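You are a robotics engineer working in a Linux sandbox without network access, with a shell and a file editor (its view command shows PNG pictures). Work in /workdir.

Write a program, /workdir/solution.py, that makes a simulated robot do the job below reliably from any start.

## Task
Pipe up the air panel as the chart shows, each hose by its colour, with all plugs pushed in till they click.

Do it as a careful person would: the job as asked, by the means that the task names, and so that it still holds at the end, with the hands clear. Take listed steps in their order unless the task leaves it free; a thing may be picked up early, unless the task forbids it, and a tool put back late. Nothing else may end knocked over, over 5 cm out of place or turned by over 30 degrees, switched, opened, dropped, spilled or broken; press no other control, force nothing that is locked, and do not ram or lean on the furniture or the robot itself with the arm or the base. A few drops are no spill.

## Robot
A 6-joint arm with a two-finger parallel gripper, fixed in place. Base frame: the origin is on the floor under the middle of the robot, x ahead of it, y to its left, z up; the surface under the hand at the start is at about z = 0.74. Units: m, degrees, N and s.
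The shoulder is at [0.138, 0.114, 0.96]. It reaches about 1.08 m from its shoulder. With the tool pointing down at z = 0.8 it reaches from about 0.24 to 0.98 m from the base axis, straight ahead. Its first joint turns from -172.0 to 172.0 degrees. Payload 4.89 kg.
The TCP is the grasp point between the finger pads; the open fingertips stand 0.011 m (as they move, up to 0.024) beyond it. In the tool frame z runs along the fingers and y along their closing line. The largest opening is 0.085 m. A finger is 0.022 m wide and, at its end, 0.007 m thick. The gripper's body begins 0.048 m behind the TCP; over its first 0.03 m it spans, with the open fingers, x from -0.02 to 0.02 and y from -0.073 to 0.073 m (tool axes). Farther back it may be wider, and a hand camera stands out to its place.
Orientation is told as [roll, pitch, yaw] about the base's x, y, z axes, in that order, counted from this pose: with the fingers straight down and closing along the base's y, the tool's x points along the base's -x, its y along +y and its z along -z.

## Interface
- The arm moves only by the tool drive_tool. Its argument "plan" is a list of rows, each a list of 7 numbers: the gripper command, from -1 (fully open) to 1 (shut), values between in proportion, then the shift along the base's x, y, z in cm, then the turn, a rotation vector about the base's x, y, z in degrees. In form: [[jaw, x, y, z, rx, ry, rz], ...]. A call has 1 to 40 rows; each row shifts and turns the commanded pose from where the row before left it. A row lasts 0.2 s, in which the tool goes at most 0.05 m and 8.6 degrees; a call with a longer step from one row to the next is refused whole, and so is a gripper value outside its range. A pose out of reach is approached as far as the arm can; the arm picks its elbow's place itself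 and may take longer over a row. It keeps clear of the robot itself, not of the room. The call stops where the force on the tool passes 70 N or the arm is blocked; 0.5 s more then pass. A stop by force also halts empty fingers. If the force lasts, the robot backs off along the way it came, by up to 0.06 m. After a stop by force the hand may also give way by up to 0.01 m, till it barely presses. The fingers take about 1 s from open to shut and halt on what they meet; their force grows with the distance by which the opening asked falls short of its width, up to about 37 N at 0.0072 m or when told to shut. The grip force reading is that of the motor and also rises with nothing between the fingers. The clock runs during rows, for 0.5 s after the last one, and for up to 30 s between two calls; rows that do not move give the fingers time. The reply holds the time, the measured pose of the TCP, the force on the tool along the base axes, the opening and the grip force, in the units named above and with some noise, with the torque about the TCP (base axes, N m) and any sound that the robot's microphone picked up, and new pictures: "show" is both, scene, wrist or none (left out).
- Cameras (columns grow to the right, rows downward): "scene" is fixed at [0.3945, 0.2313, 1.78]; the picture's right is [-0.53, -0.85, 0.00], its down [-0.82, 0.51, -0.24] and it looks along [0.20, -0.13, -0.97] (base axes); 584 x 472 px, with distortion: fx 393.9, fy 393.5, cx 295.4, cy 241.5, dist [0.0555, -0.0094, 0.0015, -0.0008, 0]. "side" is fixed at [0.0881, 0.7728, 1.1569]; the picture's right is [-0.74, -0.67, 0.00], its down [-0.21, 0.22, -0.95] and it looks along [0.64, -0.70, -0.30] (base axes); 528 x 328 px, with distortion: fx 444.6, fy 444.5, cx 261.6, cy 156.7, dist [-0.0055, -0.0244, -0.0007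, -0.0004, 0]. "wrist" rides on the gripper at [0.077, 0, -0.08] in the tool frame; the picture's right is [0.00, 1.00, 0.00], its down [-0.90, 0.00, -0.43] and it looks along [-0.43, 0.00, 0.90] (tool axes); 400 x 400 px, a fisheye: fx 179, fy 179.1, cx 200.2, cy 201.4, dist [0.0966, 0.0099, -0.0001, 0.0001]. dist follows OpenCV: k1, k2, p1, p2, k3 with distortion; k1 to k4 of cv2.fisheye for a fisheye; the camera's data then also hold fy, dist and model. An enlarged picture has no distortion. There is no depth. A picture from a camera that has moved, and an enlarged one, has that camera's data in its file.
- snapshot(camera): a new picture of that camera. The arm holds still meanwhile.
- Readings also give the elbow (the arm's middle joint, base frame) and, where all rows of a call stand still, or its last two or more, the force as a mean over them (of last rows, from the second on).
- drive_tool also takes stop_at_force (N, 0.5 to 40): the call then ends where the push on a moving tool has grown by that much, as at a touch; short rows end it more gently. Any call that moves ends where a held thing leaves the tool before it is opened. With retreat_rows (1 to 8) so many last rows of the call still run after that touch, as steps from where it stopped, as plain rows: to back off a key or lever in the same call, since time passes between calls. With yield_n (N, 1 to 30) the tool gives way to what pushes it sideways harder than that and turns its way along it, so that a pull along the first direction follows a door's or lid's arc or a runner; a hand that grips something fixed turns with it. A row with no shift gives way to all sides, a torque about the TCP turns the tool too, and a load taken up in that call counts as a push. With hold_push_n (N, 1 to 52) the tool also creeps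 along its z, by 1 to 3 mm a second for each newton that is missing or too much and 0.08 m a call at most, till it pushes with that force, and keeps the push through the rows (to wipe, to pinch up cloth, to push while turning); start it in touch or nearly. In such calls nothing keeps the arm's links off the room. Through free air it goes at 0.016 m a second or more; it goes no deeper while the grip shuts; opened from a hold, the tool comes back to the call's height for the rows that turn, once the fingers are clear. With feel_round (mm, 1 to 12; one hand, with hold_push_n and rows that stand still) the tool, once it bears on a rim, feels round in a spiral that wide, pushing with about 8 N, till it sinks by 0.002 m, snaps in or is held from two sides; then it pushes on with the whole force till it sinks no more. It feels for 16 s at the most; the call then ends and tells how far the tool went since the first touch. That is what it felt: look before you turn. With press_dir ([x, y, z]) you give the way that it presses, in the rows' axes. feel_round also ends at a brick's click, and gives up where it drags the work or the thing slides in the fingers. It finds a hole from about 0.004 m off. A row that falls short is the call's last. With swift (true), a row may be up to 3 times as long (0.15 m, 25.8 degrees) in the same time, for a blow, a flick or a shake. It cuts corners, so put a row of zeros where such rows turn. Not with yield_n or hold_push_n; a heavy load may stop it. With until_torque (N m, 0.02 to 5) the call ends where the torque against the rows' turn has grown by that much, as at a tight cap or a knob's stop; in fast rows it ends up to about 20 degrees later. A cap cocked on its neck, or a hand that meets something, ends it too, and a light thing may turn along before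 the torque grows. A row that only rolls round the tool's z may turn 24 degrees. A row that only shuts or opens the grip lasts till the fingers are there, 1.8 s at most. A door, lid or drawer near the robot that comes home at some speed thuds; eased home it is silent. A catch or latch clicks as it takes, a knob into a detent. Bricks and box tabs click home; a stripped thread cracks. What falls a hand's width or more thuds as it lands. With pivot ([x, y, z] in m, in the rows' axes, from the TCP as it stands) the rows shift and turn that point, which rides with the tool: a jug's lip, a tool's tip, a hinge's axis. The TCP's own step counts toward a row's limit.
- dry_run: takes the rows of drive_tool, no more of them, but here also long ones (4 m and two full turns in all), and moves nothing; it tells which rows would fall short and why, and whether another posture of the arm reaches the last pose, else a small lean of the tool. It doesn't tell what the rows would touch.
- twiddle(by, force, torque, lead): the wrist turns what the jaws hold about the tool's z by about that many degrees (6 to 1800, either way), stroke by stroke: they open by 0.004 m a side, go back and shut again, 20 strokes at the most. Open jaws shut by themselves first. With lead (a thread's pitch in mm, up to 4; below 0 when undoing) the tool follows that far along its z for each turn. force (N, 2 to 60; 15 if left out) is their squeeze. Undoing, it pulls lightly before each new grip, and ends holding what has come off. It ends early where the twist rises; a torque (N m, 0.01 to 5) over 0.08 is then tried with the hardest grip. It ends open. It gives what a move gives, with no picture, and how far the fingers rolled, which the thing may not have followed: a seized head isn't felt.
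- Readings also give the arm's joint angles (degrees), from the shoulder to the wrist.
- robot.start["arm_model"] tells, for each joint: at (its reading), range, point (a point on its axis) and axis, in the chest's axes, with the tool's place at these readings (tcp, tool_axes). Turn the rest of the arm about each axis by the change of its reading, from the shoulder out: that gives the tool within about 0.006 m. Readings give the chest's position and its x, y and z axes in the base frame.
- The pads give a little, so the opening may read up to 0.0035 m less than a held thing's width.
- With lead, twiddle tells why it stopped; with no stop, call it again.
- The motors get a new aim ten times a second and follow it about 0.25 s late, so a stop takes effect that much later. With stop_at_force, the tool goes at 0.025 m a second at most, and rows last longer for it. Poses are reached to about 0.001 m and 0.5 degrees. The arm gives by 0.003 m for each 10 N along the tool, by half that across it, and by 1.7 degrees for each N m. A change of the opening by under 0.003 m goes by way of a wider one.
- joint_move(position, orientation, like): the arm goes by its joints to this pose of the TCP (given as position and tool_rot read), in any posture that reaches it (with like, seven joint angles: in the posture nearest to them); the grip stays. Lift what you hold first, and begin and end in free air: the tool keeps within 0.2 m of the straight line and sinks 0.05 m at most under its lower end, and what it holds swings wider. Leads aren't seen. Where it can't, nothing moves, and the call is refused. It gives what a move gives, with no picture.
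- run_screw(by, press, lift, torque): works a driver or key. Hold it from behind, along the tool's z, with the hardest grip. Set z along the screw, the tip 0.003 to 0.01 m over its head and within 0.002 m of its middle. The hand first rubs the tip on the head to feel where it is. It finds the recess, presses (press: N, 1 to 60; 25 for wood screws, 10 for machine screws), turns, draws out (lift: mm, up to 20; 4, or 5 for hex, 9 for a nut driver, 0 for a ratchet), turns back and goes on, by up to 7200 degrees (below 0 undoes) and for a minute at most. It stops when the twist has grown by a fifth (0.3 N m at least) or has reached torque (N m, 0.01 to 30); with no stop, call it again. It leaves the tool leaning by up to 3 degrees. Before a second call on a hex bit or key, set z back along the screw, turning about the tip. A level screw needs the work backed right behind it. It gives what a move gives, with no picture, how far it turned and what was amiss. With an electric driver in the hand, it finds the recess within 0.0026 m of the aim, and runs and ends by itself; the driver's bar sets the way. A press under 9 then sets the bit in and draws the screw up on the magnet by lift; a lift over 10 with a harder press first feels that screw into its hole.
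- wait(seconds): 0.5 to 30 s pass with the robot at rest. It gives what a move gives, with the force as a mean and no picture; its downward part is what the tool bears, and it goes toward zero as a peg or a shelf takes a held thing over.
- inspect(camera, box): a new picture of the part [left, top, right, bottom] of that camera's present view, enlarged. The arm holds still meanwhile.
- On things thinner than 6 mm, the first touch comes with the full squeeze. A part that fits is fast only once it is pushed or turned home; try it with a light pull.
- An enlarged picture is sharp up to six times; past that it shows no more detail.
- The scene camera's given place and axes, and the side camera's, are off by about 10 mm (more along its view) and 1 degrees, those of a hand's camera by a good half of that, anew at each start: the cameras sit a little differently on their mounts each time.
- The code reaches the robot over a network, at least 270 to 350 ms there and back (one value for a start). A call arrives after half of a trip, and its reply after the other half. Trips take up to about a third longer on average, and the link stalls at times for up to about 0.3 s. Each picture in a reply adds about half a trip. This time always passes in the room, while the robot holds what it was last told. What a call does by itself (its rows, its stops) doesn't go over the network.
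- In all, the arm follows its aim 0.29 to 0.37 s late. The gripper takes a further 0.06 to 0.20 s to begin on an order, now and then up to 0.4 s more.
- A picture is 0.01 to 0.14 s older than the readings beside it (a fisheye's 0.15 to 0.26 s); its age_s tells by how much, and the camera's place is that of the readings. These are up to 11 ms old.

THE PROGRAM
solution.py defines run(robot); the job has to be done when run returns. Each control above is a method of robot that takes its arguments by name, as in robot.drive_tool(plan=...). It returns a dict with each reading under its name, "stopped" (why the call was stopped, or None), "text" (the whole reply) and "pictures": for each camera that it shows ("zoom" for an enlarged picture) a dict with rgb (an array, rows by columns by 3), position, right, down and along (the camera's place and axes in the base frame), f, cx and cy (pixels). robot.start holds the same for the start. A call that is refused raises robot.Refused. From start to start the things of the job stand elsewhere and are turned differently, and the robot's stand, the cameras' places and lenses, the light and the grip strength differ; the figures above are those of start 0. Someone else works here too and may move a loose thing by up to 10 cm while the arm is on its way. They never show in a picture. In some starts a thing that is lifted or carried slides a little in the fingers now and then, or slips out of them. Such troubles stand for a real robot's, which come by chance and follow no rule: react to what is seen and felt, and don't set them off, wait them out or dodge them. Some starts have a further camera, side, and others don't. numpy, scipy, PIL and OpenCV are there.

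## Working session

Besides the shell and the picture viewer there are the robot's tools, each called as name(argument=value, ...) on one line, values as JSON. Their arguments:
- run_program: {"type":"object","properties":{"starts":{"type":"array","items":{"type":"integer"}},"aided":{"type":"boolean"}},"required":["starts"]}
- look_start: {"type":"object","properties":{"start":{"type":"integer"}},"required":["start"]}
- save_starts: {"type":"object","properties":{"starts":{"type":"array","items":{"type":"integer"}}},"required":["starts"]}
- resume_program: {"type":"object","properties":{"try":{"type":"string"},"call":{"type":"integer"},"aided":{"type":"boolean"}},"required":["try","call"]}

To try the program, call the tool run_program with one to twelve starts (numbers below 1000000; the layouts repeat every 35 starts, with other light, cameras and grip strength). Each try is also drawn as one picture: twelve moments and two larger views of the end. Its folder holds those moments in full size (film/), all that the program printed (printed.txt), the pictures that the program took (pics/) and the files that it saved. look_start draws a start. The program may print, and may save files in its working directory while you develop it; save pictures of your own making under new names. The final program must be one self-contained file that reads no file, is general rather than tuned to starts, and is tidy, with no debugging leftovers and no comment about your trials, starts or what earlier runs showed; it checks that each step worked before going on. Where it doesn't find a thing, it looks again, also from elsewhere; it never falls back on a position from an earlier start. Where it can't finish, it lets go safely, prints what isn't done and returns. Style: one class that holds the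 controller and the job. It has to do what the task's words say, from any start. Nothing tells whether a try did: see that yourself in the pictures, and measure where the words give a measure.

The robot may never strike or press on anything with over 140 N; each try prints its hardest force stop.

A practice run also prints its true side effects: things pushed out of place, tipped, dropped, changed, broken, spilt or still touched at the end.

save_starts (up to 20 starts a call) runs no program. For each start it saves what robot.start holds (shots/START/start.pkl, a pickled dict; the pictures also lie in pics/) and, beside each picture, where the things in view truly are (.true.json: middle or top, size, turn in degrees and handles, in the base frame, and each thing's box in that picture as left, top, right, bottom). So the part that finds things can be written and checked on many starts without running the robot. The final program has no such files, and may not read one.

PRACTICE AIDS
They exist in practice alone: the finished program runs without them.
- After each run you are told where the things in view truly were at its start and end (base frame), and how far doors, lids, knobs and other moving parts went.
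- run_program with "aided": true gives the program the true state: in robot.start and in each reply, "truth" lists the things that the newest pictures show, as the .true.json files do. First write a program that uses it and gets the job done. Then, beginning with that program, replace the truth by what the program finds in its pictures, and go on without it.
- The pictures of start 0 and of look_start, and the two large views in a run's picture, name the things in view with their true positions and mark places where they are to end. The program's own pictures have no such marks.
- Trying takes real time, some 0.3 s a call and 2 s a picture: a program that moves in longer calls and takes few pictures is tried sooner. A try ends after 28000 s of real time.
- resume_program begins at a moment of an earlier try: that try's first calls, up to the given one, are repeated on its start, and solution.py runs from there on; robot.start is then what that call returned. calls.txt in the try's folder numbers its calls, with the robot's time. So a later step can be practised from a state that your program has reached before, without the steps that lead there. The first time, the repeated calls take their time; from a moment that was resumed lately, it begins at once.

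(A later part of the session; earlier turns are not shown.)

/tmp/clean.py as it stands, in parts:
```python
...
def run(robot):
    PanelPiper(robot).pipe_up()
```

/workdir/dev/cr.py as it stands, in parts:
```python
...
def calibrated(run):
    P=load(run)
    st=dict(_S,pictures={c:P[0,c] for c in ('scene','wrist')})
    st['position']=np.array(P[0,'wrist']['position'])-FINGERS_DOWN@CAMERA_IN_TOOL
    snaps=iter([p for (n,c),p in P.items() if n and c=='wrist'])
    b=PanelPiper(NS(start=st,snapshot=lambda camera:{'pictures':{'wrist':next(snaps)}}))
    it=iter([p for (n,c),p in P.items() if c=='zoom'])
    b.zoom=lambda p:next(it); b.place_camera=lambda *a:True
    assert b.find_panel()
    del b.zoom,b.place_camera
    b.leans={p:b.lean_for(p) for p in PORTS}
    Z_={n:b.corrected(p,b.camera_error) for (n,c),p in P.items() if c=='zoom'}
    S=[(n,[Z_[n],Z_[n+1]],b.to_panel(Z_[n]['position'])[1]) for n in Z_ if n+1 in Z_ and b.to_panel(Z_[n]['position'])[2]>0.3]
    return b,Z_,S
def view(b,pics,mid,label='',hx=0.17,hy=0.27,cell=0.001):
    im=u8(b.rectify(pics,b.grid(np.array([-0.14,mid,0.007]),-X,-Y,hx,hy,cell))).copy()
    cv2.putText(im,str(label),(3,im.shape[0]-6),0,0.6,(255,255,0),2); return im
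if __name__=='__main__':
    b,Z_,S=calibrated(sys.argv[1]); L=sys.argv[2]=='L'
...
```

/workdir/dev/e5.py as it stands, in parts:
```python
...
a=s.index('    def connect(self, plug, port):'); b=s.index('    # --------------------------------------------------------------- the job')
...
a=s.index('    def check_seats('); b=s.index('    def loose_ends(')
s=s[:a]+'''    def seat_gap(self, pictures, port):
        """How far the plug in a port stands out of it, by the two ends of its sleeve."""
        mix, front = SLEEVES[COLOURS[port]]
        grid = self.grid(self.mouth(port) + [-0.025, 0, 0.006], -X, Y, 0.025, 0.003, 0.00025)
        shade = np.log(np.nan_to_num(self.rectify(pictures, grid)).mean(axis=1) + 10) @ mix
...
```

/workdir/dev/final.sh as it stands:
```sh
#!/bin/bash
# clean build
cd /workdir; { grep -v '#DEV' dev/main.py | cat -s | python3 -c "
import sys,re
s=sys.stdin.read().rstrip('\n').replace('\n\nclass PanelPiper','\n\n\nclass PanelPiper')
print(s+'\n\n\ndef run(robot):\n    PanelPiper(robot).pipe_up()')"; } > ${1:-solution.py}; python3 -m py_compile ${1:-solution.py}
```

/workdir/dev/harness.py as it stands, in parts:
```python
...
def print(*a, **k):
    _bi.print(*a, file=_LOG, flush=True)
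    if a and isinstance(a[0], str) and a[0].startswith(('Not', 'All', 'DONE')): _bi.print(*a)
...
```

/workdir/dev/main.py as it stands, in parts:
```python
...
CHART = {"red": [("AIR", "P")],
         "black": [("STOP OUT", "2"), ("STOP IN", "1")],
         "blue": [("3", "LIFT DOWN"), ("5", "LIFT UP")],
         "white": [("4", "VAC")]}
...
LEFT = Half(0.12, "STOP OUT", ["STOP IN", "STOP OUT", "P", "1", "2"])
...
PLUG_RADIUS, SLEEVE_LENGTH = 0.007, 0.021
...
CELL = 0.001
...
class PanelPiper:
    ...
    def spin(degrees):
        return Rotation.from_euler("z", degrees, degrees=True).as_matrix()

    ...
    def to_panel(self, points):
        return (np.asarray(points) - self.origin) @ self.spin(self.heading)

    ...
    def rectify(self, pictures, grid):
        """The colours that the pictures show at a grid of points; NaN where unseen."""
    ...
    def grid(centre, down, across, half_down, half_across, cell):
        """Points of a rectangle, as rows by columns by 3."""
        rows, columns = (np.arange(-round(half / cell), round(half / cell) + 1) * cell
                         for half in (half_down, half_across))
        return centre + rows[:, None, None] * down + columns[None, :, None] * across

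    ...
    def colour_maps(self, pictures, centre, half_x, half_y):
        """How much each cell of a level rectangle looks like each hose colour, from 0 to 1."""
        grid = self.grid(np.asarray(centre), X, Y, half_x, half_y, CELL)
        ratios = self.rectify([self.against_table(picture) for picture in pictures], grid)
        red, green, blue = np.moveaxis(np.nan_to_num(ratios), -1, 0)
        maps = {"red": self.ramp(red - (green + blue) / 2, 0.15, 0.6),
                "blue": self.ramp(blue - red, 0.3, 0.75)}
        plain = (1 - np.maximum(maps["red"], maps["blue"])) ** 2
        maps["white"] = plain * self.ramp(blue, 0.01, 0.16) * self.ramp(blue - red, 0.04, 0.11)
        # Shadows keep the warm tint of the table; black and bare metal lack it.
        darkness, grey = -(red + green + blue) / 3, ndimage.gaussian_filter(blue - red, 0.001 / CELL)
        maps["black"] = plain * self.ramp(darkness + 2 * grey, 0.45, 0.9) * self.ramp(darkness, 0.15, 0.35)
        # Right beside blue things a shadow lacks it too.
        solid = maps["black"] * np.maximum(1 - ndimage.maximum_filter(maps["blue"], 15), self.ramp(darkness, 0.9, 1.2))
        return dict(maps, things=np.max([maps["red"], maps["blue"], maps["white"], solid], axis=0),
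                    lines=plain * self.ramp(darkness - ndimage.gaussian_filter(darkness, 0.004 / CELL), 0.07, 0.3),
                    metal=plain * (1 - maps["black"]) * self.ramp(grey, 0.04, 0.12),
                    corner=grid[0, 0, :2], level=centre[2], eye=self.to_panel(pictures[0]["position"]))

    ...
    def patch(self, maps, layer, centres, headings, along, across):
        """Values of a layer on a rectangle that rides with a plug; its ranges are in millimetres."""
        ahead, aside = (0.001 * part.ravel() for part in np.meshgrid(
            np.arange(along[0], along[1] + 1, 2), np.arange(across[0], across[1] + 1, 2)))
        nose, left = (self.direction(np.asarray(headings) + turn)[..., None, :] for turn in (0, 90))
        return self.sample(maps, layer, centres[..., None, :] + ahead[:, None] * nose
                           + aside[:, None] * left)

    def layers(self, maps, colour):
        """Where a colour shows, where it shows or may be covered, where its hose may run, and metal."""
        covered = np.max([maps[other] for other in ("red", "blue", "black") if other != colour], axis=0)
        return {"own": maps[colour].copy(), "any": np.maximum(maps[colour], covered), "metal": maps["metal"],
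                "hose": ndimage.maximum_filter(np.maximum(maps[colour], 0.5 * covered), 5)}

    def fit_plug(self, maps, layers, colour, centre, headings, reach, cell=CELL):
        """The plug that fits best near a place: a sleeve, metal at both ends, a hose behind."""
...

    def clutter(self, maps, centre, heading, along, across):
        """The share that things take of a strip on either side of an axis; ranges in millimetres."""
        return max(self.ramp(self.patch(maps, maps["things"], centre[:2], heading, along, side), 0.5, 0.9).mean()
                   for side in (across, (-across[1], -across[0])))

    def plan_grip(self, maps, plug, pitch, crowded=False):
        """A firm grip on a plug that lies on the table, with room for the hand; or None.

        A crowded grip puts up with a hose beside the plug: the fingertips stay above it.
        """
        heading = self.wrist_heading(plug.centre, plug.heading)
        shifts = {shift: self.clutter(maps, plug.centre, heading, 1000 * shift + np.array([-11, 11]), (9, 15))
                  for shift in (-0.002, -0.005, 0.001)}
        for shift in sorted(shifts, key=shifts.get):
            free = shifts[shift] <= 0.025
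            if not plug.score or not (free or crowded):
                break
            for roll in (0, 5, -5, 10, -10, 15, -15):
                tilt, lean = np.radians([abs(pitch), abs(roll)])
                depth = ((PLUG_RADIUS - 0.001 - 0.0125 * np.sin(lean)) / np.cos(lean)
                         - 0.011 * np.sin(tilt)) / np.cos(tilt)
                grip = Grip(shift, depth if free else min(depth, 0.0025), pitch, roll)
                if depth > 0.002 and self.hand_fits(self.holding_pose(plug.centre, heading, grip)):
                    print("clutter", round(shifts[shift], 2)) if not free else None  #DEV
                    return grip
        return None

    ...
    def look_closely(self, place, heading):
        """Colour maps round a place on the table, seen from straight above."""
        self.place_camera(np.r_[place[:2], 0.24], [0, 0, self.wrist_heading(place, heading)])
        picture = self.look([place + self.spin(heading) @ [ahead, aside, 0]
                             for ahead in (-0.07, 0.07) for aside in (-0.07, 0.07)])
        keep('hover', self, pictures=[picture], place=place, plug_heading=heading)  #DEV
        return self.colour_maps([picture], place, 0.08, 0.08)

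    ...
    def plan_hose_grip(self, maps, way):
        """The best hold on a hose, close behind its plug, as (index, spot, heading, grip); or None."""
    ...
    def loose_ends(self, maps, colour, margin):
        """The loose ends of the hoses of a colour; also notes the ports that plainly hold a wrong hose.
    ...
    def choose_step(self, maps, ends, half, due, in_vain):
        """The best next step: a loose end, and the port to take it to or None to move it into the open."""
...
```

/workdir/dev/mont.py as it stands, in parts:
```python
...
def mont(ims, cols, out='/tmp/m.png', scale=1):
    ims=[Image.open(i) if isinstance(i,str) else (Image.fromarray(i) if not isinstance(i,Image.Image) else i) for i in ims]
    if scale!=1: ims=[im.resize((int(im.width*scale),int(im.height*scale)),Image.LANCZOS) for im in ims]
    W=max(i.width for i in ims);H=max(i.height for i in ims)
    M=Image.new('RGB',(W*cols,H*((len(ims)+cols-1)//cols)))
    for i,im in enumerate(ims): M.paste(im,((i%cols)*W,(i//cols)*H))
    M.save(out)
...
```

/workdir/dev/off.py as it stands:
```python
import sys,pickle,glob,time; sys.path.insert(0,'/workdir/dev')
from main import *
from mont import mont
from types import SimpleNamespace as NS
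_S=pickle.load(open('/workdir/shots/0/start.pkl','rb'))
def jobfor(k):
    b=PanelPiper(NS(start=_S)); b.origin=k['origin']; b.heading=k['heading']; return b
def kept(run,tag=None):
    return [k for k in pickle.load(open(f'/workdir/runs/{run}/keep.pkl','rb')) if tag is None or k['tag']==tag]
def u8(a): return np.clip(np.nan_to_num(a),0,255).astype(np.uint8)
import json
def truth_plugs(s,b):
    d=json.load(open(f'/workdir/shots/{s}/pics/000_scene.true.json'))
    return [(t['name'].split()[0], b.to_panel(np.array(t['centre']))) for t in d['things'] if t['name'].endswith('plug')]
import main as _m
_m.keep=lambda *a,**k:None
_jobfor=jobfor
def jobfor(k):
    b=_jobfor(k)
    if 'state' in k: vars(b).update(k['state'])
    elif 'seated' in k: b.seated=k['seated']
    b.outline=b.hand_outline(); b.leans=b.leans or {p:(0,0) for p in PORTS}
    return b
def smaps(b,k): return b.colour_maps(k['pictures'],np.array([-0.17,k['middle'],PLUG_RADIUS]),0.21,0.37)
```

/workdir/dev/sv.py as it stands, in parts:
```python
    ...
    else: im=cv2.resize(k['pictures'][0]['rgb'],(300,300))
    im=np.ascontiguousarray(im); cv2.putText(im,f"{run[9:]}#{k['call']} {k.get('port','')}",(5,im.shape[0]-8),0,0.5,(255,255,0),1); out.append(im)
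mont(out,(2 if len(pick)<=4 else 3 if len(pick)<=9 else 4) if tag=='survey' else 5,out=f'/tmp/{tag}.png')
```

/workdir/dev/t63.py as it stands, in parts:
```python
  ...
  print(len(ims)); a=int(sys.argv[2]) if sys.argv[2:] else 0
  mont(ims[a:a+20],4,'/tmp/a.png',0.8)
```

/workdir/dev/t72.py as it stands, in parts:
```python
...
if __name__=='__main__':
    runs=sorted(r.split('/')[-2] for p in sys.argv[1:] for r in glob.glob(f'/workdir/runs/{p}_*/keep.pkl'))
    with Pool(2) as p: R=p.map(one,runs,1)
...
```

```bash
cd /workdir/dev; cat > t73.py <<'E'
from cr import *
b,Z_,S=calibrated('041_start630')
S=[s for s in S if s[2]>-0.1]
out=[]; in_vain=0
for i,(n,p,m) in enumerate(S[:9]):
    if i==2: b.seated.add('STOP IN'); in_vain=0
    maps=b.colour_maps(p,np.array([-0.17,m,PLUG_RADIUS]),0.21,0.37)
    ends=[e for c in ('black','red') for e in b.loose_ends(maps,c,8 if in_vain<4 else 0)]
    end,port=b.choose_step(maps,ends,LEFT,LEFT.ports[:3],in_vain)
    hold=b.plan_hose_grip(maps,end.way)
    print(n,'-->',end.plug.centre.round(3),round(float(end.plug.score),2),port,hold and (hold[0],hold[1].round(3),round(hold[2]),hold[3],round(float(b.clutter(maps,hold[1],hold[2],(-10,10),(5,11))),3)))
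    if i!=1:
        b.mishaps+= [hold[1],end.plug.centre]; in_vain+=1
    hov=[k for k in Z_ if k>n+1][0]
    c=hold[1]+0.004*Z
    im=u8(b.rectify([Z_[hov]],b.grid(c,-X,-Y,0.06,0.08,0.0004))).copy()
    for s in (-1,1):
        pts=np.array([b.spin(hold[2])@[a,s*q,0] for a,q in ((-.011,.0055),(.011,.0055),(.011,.0125),(-.011,.0125))])
        cv2.polylines(im,[np.round(np.c_[200-pts[:,1]/0.0004,150-pts[:,0]/0.0004]).astype(np.int32)],True,(255,0,0),1)
    cv2.putText(im,str(n),(3,290),0,0.6,(255,255,0),2); out.append(im)
mont(out,3,'/tmp/a.png')
E
python3 t73.py | grep -v "^red\|^ways \[(0, \[1, 0\])" | sed 's/np.float[0-9]*//g' | cut -c1-220
```

```text
calib [2, 5, 3, 4, 4, 4, 4] 0.4 [ 3.5  5.3  3.3 10.2 -0.6 -8.4] [0.7878 0.2252 0.7403] -0.01
black [([-0.07, 0.095], -88, (1.05)), ([-0.127, 0.094], -90, (1.04)), ([-0.086, 0.17], -76, (1.01)), ([-0.137, 0.181], -122, (0.96))]
ways [(0, [1, 0, 3, 2]), (34, [2, 3, 0, 1]), (36, [3, 2, 1, 0])] 3
21 --> [-0.086  0.17   0.007] 1.01 STOP IN (2, array([-0.091,  0.196,  0.   ]), -78, Grip(shift=0, depth=(-0.0002), pitch=0, roll=0), 0.0)
black [([-0.127, 0.093], -90, (1.06)), ([-0.07, 0.095], -88, (1.05)), ([-0.255, 0.102], -132, (1.02)), ([-0.154, 0.07], -80, (0.99))]
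ways [(0, [1, 0, 3, 2]), (32, [3, 2, 1, 0]), (35, [2, 3, 0, 1])] 3
40 --> [-0.07   0.095  0.007] 1.05 STOP IN (2, array([-0.072,  0.121,  0.   ]), -88, Grip(shift=0, depth=(-0.0002), pitch=0, roll=0), 0.0)
black [('STOP IN', 0, 1.0), ([-0.279, 0.098], -156, (1.04)), ([-0.127, 0.095], -90, (1.04)), ([-0.171, 0.023], -86, (0.97))]
ways [(0, [2, 3, 0, 1]), (24, [1, 0, 3, 2]), (44, [3, 2, 1, 0])] 3
59 --> [-0.279  0.098  0.007] 1.04 None (2, array([-0.254,  0.112,  0.   ]), 28, Grip(shift=0, depth=(-0.0002), pitch=0, roll=0), 0.0)
black [('STOP IN', 0, 1.0), ([-0.265, 0.048], -112, (1.04)), ([-0.241, 0.093], -154, (1.03)), ([-0.126, 0.101], -90, (1.02))]
ways [(0, [3, 2, 1, 0]), (27, [2, 3, 0, 1]), (52, [1, 0, 3, 2])] 3
74 --> [-0.265  0.048  0.007] 1.04 None (14, array([-0.237,  0.116,  0.   ]), 76, Grip(shift=0, depth=(-0.0002), pitch=0, roll=0), 0.0)
black [('STOP IN', 0, 1.0), ([-0.125, 0.1], -88, (1.0)), ([-0.176, 0.035], -96, (0.82)), ([-0.193, 0.036], -116, (0.81))]
ways [(0, [1, 0, 3, 2]), (34, [2, 3, 0, 1]), (36, [3, 2, 1, 0])] 3
90 --> [-0.193  0.036  0.007] 0.81 STOP OUT (8, array([-0.174,  0.082,  0.   ]), 68, Grip(shift=0, depth=(-0.0002), pitch=0, roll=0), 0.039)
black [('STOP IN', 0, 1.0), ([-0.123, 0.101], -82, (0.97)), ([-0.176, 0.036], -96, (0.82)), ([-0.194, 0.035], -112, (0.83))]
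ways [(0, [1, 0, 3, 2]), (41, [2, 3, 0, 1]), (44, [3, 2, 1, 0])] 3
102 --> [-0.176  0.036  0.007] 0.82 STOP OUT (17, array([-0.175,  0.124,  0.   ]), 88, Grip(shift=0, depth=(-0.0002), pitch=0, roll=0), 0.0)
black [('STOP IN', 0, 1.0), ([-0.124, 0.102], -82, (1.03)), ([-0.176, 0.037], -94, (0.98)), ([-0.194, 0.037], -112, (0.95))]
ways [(0, [1, 0, 3, 2]), (47, [2, 3, 0, 1]), (49, [3, 2, 1, 0])] 3
114 --> [-0.194  0.037  0.007] 0.95 STOP OUT (18, array([-0.158,  0.12 ,  0.   ]), 66, Grip(shift=0, depth=(-0.0002), pitch=0, roll=0), 0.0)
black [('STOP IN', 0, 1.0), ([-0.123, 0.101], -80, (1.03)), ([-0.176, 0.036], -94, (0.94)), ([-0.192, 0.036], -116, (0.94))]
ways [(0, [1, 0, 3, 2]), (52, [2, 3, 0, 1]), (54, [3, 2, 1, 0])] 3
126 --> [-0.176  0.036  0.007] 0.94 STOP OUT (20, array([-0.173,  0.139,  0.   ]), 89, Grip(shift=0, depth=(-0.0002), pitch=0, roll=0), 0.0)
black [('STOP IN', 0, 1.0), ([-0.123, 0.102], -80, (1.01)), ([-0.176, 0.036], -96, (0.94)), ([-0.193, 0.036], -114, (0.92))]
ways [(0, [1, 0, 3, 2]), (57, [2, 3, 0, 1]), (59, [3, 2, 1, 0])] 3
137 --> [-0.193  0.036  0.007] 0.92 STOP OUT (21, array([-0.153,  0.135,  0.   ]), 66, Grip(shift=0, depth=(-0.0002), pitch=0, roll=0), 0.0)
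```

View /tmp/a.png

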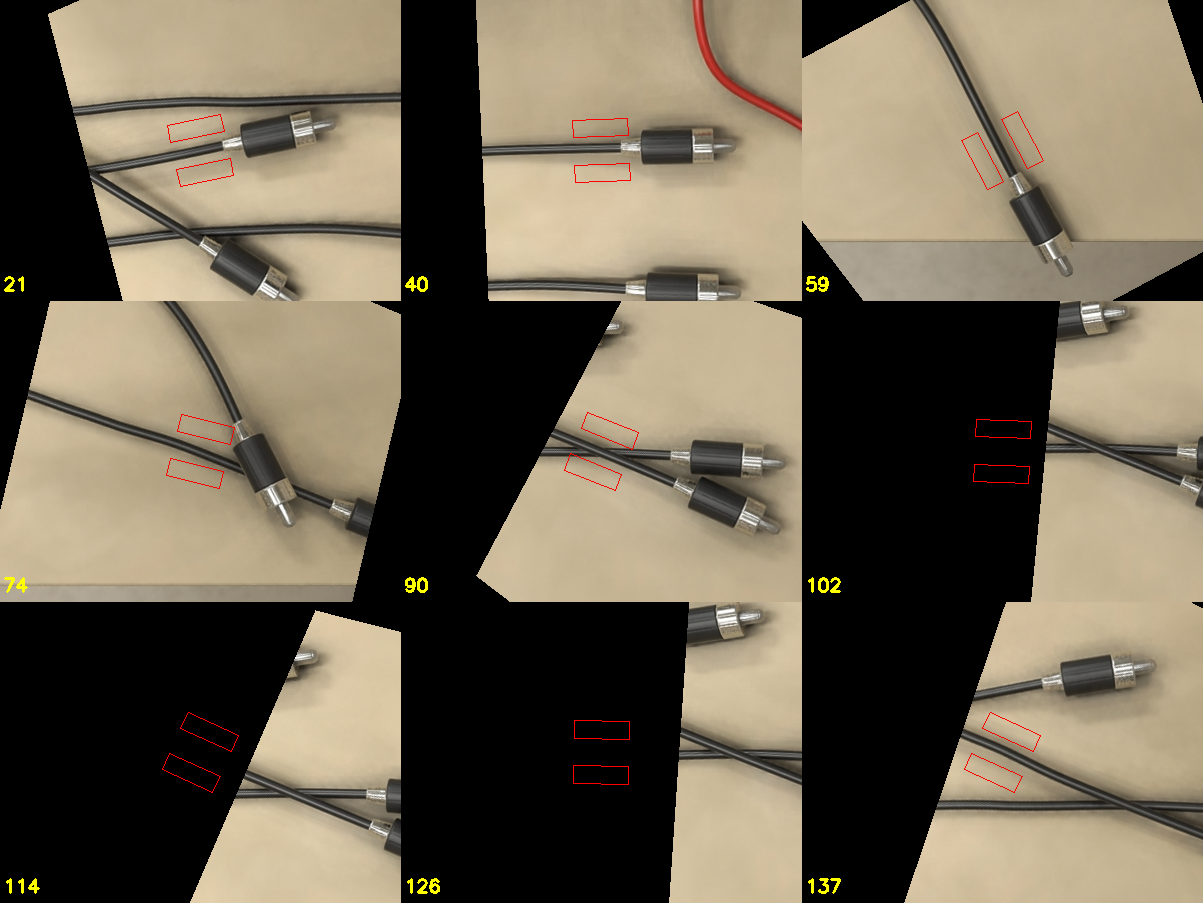

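```bash
cd /workdir/dev; cat > t74.py <<'E'
# for all hover pictures of plugs with clutter: hose clutter vs bulky clutter
from cr import *
from multiprocessing import Pool
import io,contextlib
def ev(b,pic,place,heading,tag):
    close=b.colour_maps([pic],place,0.08,0.08)
    best=max((b.fit_plug(close,b.layers(close,c),c,place,heading+np.arange(-14,15,4),0.008,0.002) for c in CHART),key=lambda p:p.score)
    if best.score<0.7: return []
    p=b.fit_plug(close,b.layers(close,best.colour),best.colour,best.centre,best.heading+np.arange(-4,5,2),0.002)
    sh={s:b.clutter(close,p.centre,p.heading,1000*s+np.array([-11,11]),(9,15)) for s in (-0.002,-0.005,0.001)}
    s=min(sh,key=sh.get)
    if sh[s]<=0.025: return []
    disc=cv2.getStructuringElement(cv2.MORPH_ELLIPSE,(11,11))
    bulky=dict(close,things=cv2.morphologyEx(close['things'].astype(np.float32),cv2.MORPH_OPEN,disc))
    v=b.clutter(bulky,p.centre,p.heading,1000*s+np.array([-11,11]),(9,15))
    v2=b.clutter(dict(close,things=ndimage.gaussian_filter(close['things'],3.0)),p.centre,p.heading,1000*s+np.array([-11,11]),(13,19))
    im=u8(b.rectify([pic],b.grid(p.centre,b.spin(p.heading)@X,b.spin(p.heading)@Y,0.04,0.03,0.0005))).copy()
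    cv2.putText(im,tag,(1,10),0,0.35,(255,255,0),1); cv2.putText(im,f'{sh[s]:.2f} {v:.2f} {v2:.2f}',(1,156),0,0.4,(255,0,0),1)
    return [(v2,v,sh[s],tag,im)]
def one(run):
    out=[]
    if run.startswith('041'):
        with contextlib.redirect_stdout(io.StringIO()): b,Z_,S=calibrated(run)
        for n,pic in Z_.items():
            e=b.to_panel(pic['position'])
            if abs(e[2]-0.24)<0.01:
                a=np.asarray(pic['along'])@b.spin(b.heading); place=e+a*(0.007-e[2])/a[2]
                r=np.asarray(pic['right'])@b.spin(b.heading); h=np.degrees(np.arctan2(r[1],r[0]))-90
                out+=ev(b,pic,np.r_[e[:2],0.007],h,f'{run[9:]}#{n}')
        return out
    for k in kept(run,'hover'): out+=ev(jobfor(k),k['pictures'][0],k['place'],k['plug_heading'],f"{run[9:]}#{k['call']}")
    return out
if __name__=='__main__':
    runs=sorted(r.split('/')[-1] for p in sys.argv[1:] for r in glob.glob(f'/workdir/runs/{p}_*'))
    with Pool(2) as p: R=sum(p.map(one,runs,1),[])
    R.sort(key=lambda r:-r[0]-0.01*r[2]); print(len(R)); pickle.dump(R,open('/tmp/crowd.pkl','wb'))
    mont([r[-1] for r in R[:60]],12,'/tmp/a.png')
E
time python3 t74.py 025 026 027 028 030 038 039 040 041
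```

```text
multiprocessing.pool.RemoteTraceback: 
"""
Traceback (most recent call last):
  File "/workdir/dev/t74.py", line 31, in one
    for k in kept(run,'hover'): out+=ev(jobfor(k),k['pictures'][0],k['place'],k['plug_heading'],f"{run[9:]}#{k['call']}")
             ~~~~^^^^^^^^^^^^^
  File "/workdir/dev/off.py", line 9, in kept
    return [k for k in pickle.load(open(f'/workdir/runs/{run}/keep.pkl','rb')) if tag is None or k['tag']==tag]
                                   ~~~~^^^^^^^^^^^^^^^^^^^^^^^^^^^^^^^^^^^^^^
FileNotFoundError: [Errno 2] No such file or directory: '/workdir/runs/025_start119/keep.pkl'
"""

The above exception was the direct cause of the following exception:

Traceback (most recent call last):
  File "/workdir/dev/t74.py", line 35, in <module>
    with Pool(2) as p: R=sum(p.map(one,runs,1),[])
                             ~~~~~^^^^^^^^^^^^
FileNotFoundError: [Errno 2] No such file or directory: '/workdir/runs/025_start119/keep.pkl'

real	0m36.536s
user	1m8.627s
sys	0m2.293s
```

View /tmp/a.png

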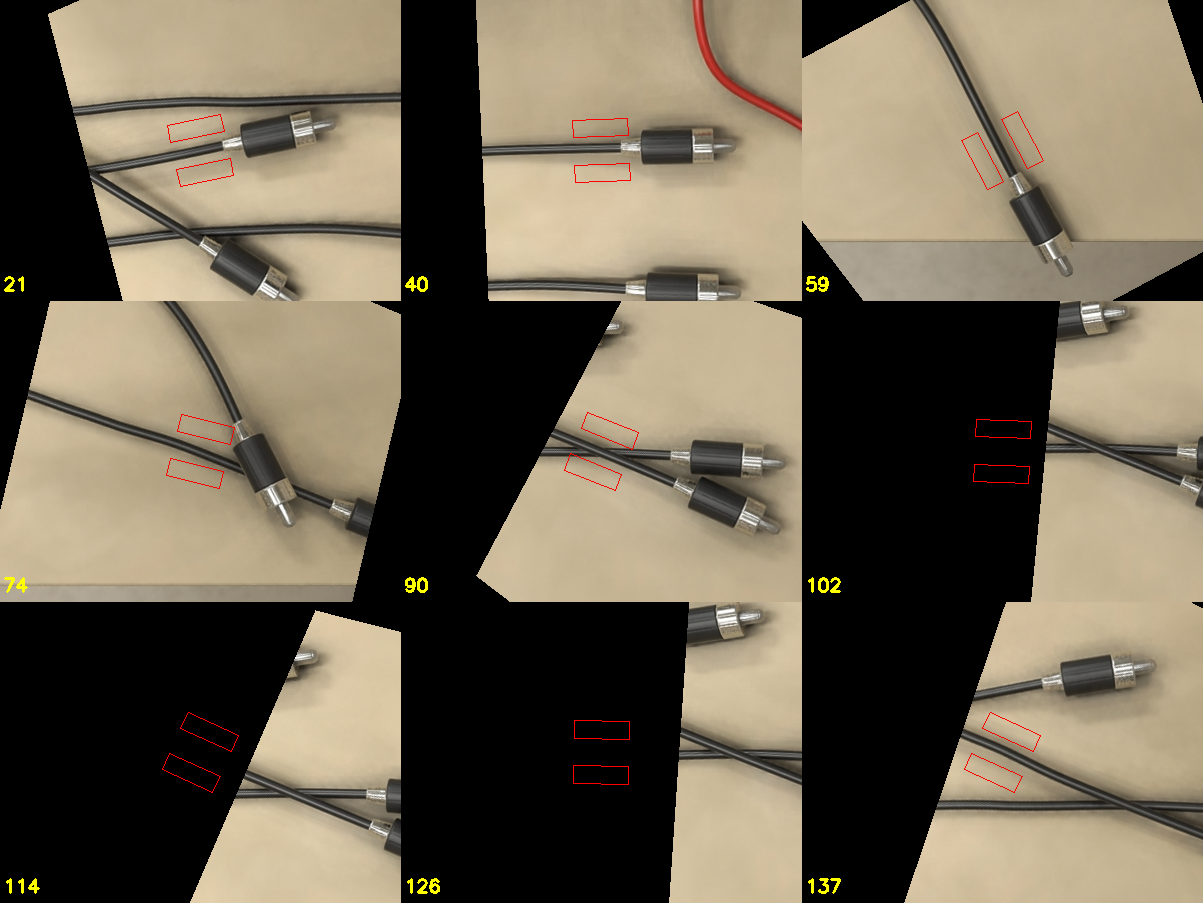

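```bash
cd /workdir/dev; sed -i "s#for r in glob.glob(f'/workdir/runs/{p}_\*'))#for r in glob.glob(f'/workdir/runs/{p}_*') if p=='041' or glob.glob(r+'/keep.pkl'))#" t74.py; time python3 t74.py 025 026 027 028 030 038 039 040 041
```

```text
150
real	0m39.751s
user	1m15.744s
sys	0m1.359s
```

View /tmp/a.png

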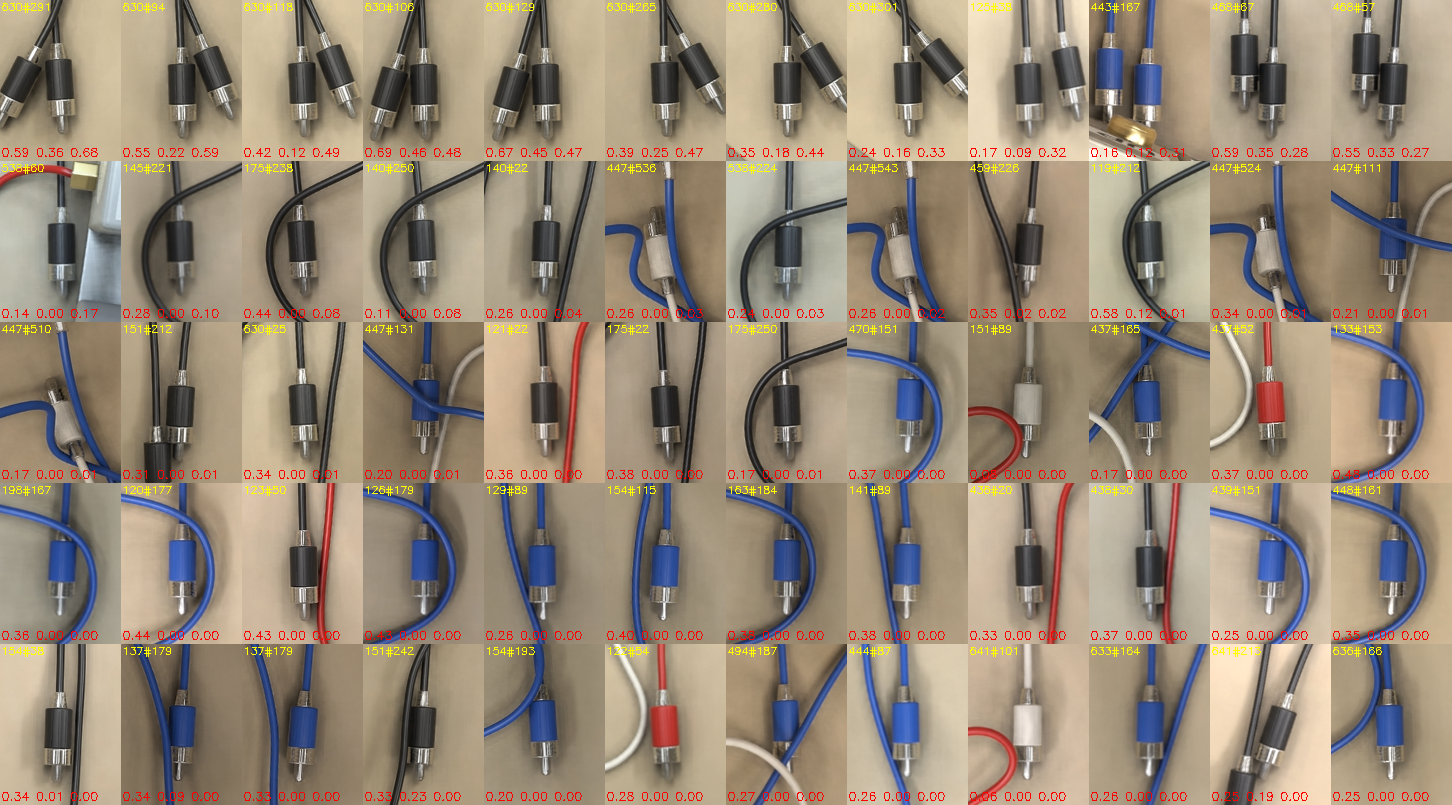

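```bash
cd /workdir/dev; python3 an.py 038_start468 039_start443 025_start125; python3 - <<'E'
import sys; sys.argv=['x']
from cr import *
b,Z_,S=calibrated('041_start635')
ims=[view(b,p,0.12 if m>-0.1 else -0.31,n) for n,p,m in S]
mont(ims[7:16],3,'/tmp/cr.png')
E
```

```text
025_start125 |IN|OUT tug2@38|OUT|P|UP|DOWN tug2@103|DOWN|5|VAC|4|3 tug11@181|3|1|2
038_start468 |IN tug2@20|IN|OUT tug50@43|OUT clutter_0.55@57 stop@60|OUT clutter_0.59@67 stop@70|P|OUT tug4@91|OUT|UP|DOWN|VAC|5|4|3|1|2
039_start443 |IN|OUT|P|DOWN|VAC|4|(blue) tug2@117|(blue) tug2@129|(blue) tug2@141|(blue) tug2@153|UP tug5@167|UP tug2@181|UP|5 tug2@211|5|3|1|2
calib [2, 6, 3, 3, 4, 4, 4] 0.34 [  3.8   2.1 -13.2   2.    7.9  -1.3] [0.7873 0.3757 0.7403] -0.02
```

View /tmp/cr.png

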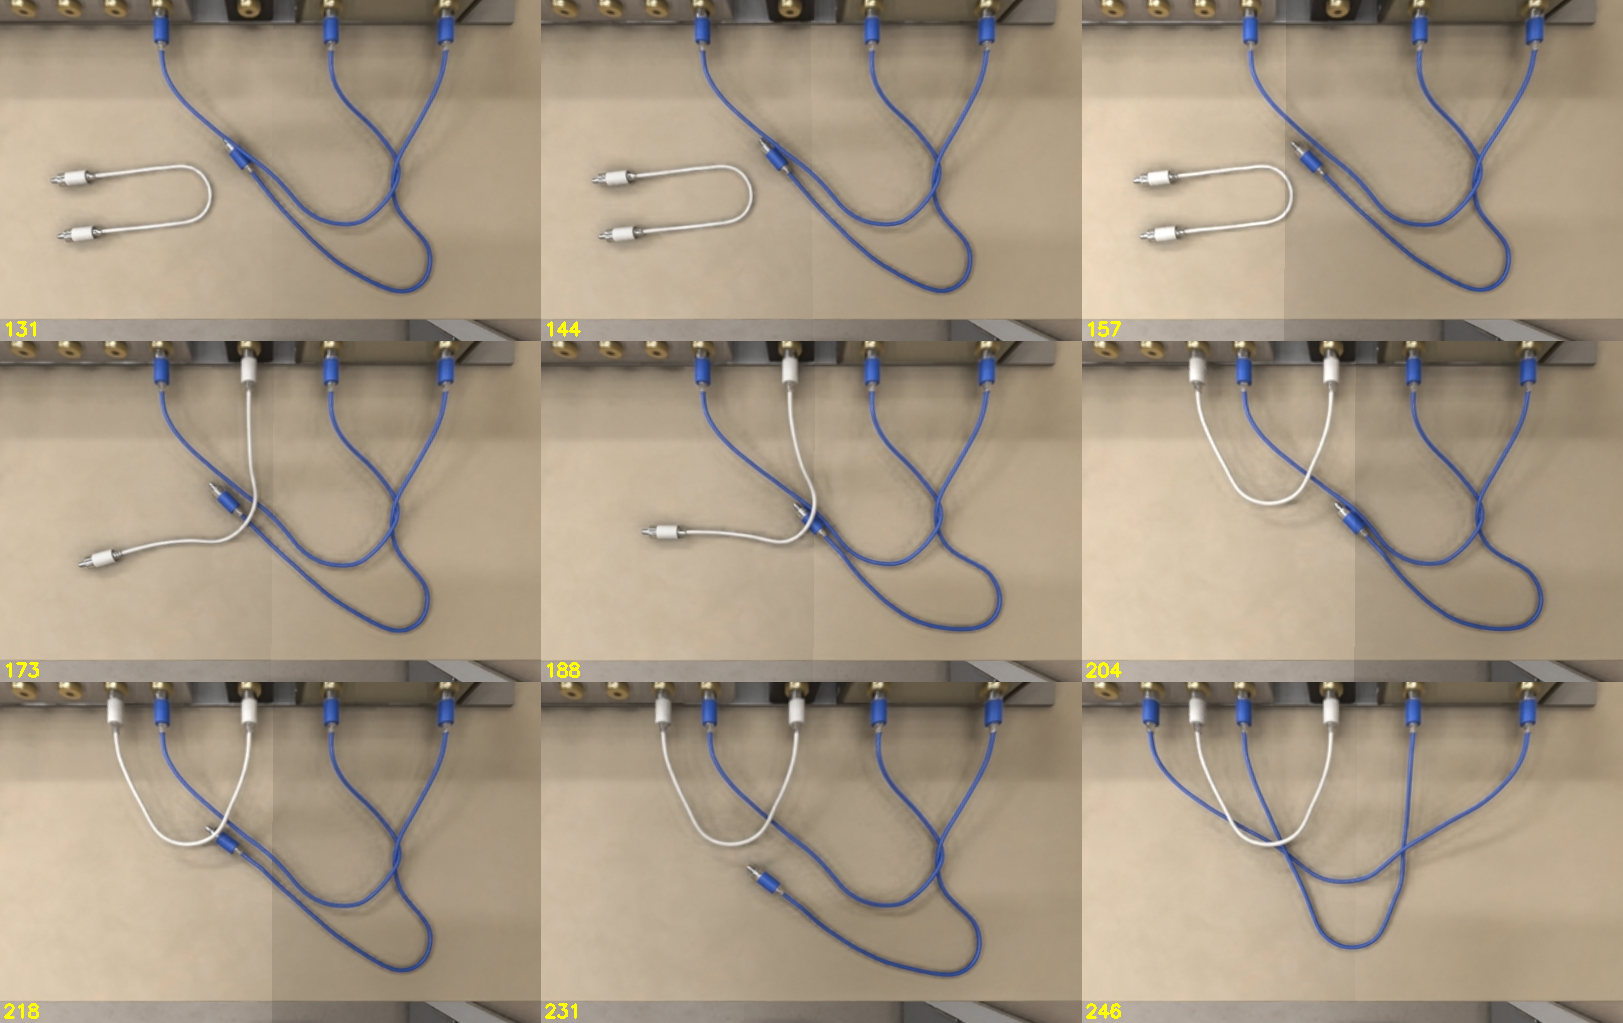

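```bash
cd /workdir/dev; python3 - <<'E'
s=open('main.py').read()
def sub(a,b):
    global s
    assert s.count(a)==1,a
    s=s.replace(a,b)
sub("""        return dict(maps, things=np.max([maps["red"], maps["blue"], maps["white"], solid], axis=0),
""","""        things = np.max([maps["red"], maps["blue"], maps["white"], solid], axis=0)
        return dict(maps, things=things, bulk=ndimage.gaussian_filter(things, 0.003 / CELL),
""")
sub("""    def clutter(self, maps, centre, heading, along, across):""","""    def clutter(self, maps, centre, heading, along, across, layer="things"):""")
sub("""self.patch(maps, maps["things"], centre[:2], heading, along, side)""","""self.patch(maps, maps[layer], centre[:2], heading, along, side)""")
sub("""A crowded grip puts up with a hose beside the plug: the fingertips stay above it.""","""A crowded grip puts up with a hose beside the plug, though nothing bulkier: the fingertips stay above it.""")
sub("""        shifts = {shift: self.clutter(maps, plug.centre, heading, 1000 * shift + np.array([-11, 11]), (9, 15))
                  for shift in (-0.002, -0.005, 0.001)}
        for shift in sorted(shifts, key=shifts.get):
            free = shifts[shift] <= 0.025
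            if not plug.score or not (free or crowded):
""","""        spans = {shift: 1000 * shift + np.array([-11, 11]) for shift in (-0.002, -0.005, 0.001)}
        shifts = {shift: self.clutter(maps, plug.centre, heading, span, (9, 15)) for shift, span in spans.items()}
        for shift in sorted(shifts, key=shifts.get):
            free = shifts[shift] <= 0.025
            passable = crowded and self.clutter(maps, plug.centre, heading, spans[shift], (13, 19), "bulk") < 0.2
            if not plug.score or not (free or passable):
""")
open('main.py','w').write(s)
E
cat t63.py | head -40; python3 - <<'E'
import sys; sys.argv=['x']
from cr import *
b,Z_,S=calibrated('041_start630')
for n in (25,94,106,118,129,291,301):
    pic=Z_[n]; e=b.to_panel(pic['position']); r=np.asarray(pic['right'])@b.spin(b.heading); h=np.degrees(np.arctan2(r[1],r[0]))-90
    place=np.r_[e[:2],0.007]; close=b.colour_maps([pic],place,0.08,0.08)
    p=b.fit_plug(close,b.layers(close,'black'),'black',place,h+np.arange(-14,15,2),0.009)
    print(n,b.plan_grip(close,p,0),b.plan_grip(close,p,0,True))
E
```

```text
# which step does the present main choose in the collected situations; draws those with a looping end or a changed choice
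from cr import *
import main_v12 as old, main as new, io, contextlib
R=pickle.load(open('/tmp/firsts.pkl','rb'))
def choice(M,r):
    b=M.PanelPiper(NS(start=_S)); b.origin,b.heading,b.seated,b.mishaps,b.leans=r['origin'],r['heading'],r['seated'],r['mishaps'],r['leans']
    half=M.LEFT if r['left'] else M.RIGHT
    due=half.ports[:3] if r['left'] else half.ports
    with contextlib.redirect_stdout(io.StringIO()):
        e,p=b.choose_step(r['maps'],r['ends'],half,due,0)
        ready=bool(p and b.plan_grip(r['maps'],e.plug,b.leans[p][0]))
    return e,p,ready,b
from off import _S
def px(r,p): return (int((( 0.12 if r['left'] else -0.31)+0.27-p[1])*1000),int((0.03-p[0])*1000))
if __name__=='__main__':
  ims=[]
  for r in R:
    e,p,ready,_=choice(old,r); f,q,rd,b=choice(new,r)
    if (sys.argv[1]=='loop' and p and e.goals[p] and ready) or (sys.argv[1]=='diff' and (e is not f or p!=q)):
        im=r['im'].copy()
        cv2.circle(im,px(r,e.plug.centre),14,(255,0,0),2); cv2.putText(im,f'{p} {ready}',(330,330),0,0.6,(255,0,0),2)
        if sys.argv[1]=='diff':
            cv2.circle(im,px(r,f.plug.centre),18,(0,255,0),2); cv2.putText(im,f'{q} {rd}',(330,305),0,0.6,(0,255,0),2)
            if not rd:
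                with contextlib.redirect_stdout(io.StringIO()):
                    h=b.plan_hose_grip(r['maps'],f.way); g=h and b.plan_landing(r['maps'],f,0.09 if q else 0.16,*h)
                if g is not None: cv2.arrowedLine(im,px(r,h[1]),px(r,g),(0,255,0),2)
        ims.append(im)
  print(len(ims)); a=int(sys.argv[2]) if sys.argv[2:] else 0
  mont(ims[a:a+20],4,'/tmp/a.png',0.8)
calib [2, 5, 3, 4, 4, 4, 4] 0.4 [ 3.5  5.3  3.3 10.2 -0.6 -8.4] [0.7878 0.2252 0.7403] -0.01
clutter 0.34
25 None Grip(shift=-0.005, depth=0.0025, pitch=0, roll=0)
94 None None
106 None None
118 None None
129 None None
291 None None
301 None None
```

```bash
cd /workdir/dev; cp main.py main_v15.py; ./final.sh; cp ../solution.py solution_final_v15.py; awk 'length>120' ../solution.py
```

```text
        return next((spot for spot in spots[np.argsort(-room)] if self.hand_fits(self.holding_pose(spot, 0, grip))), None)
```

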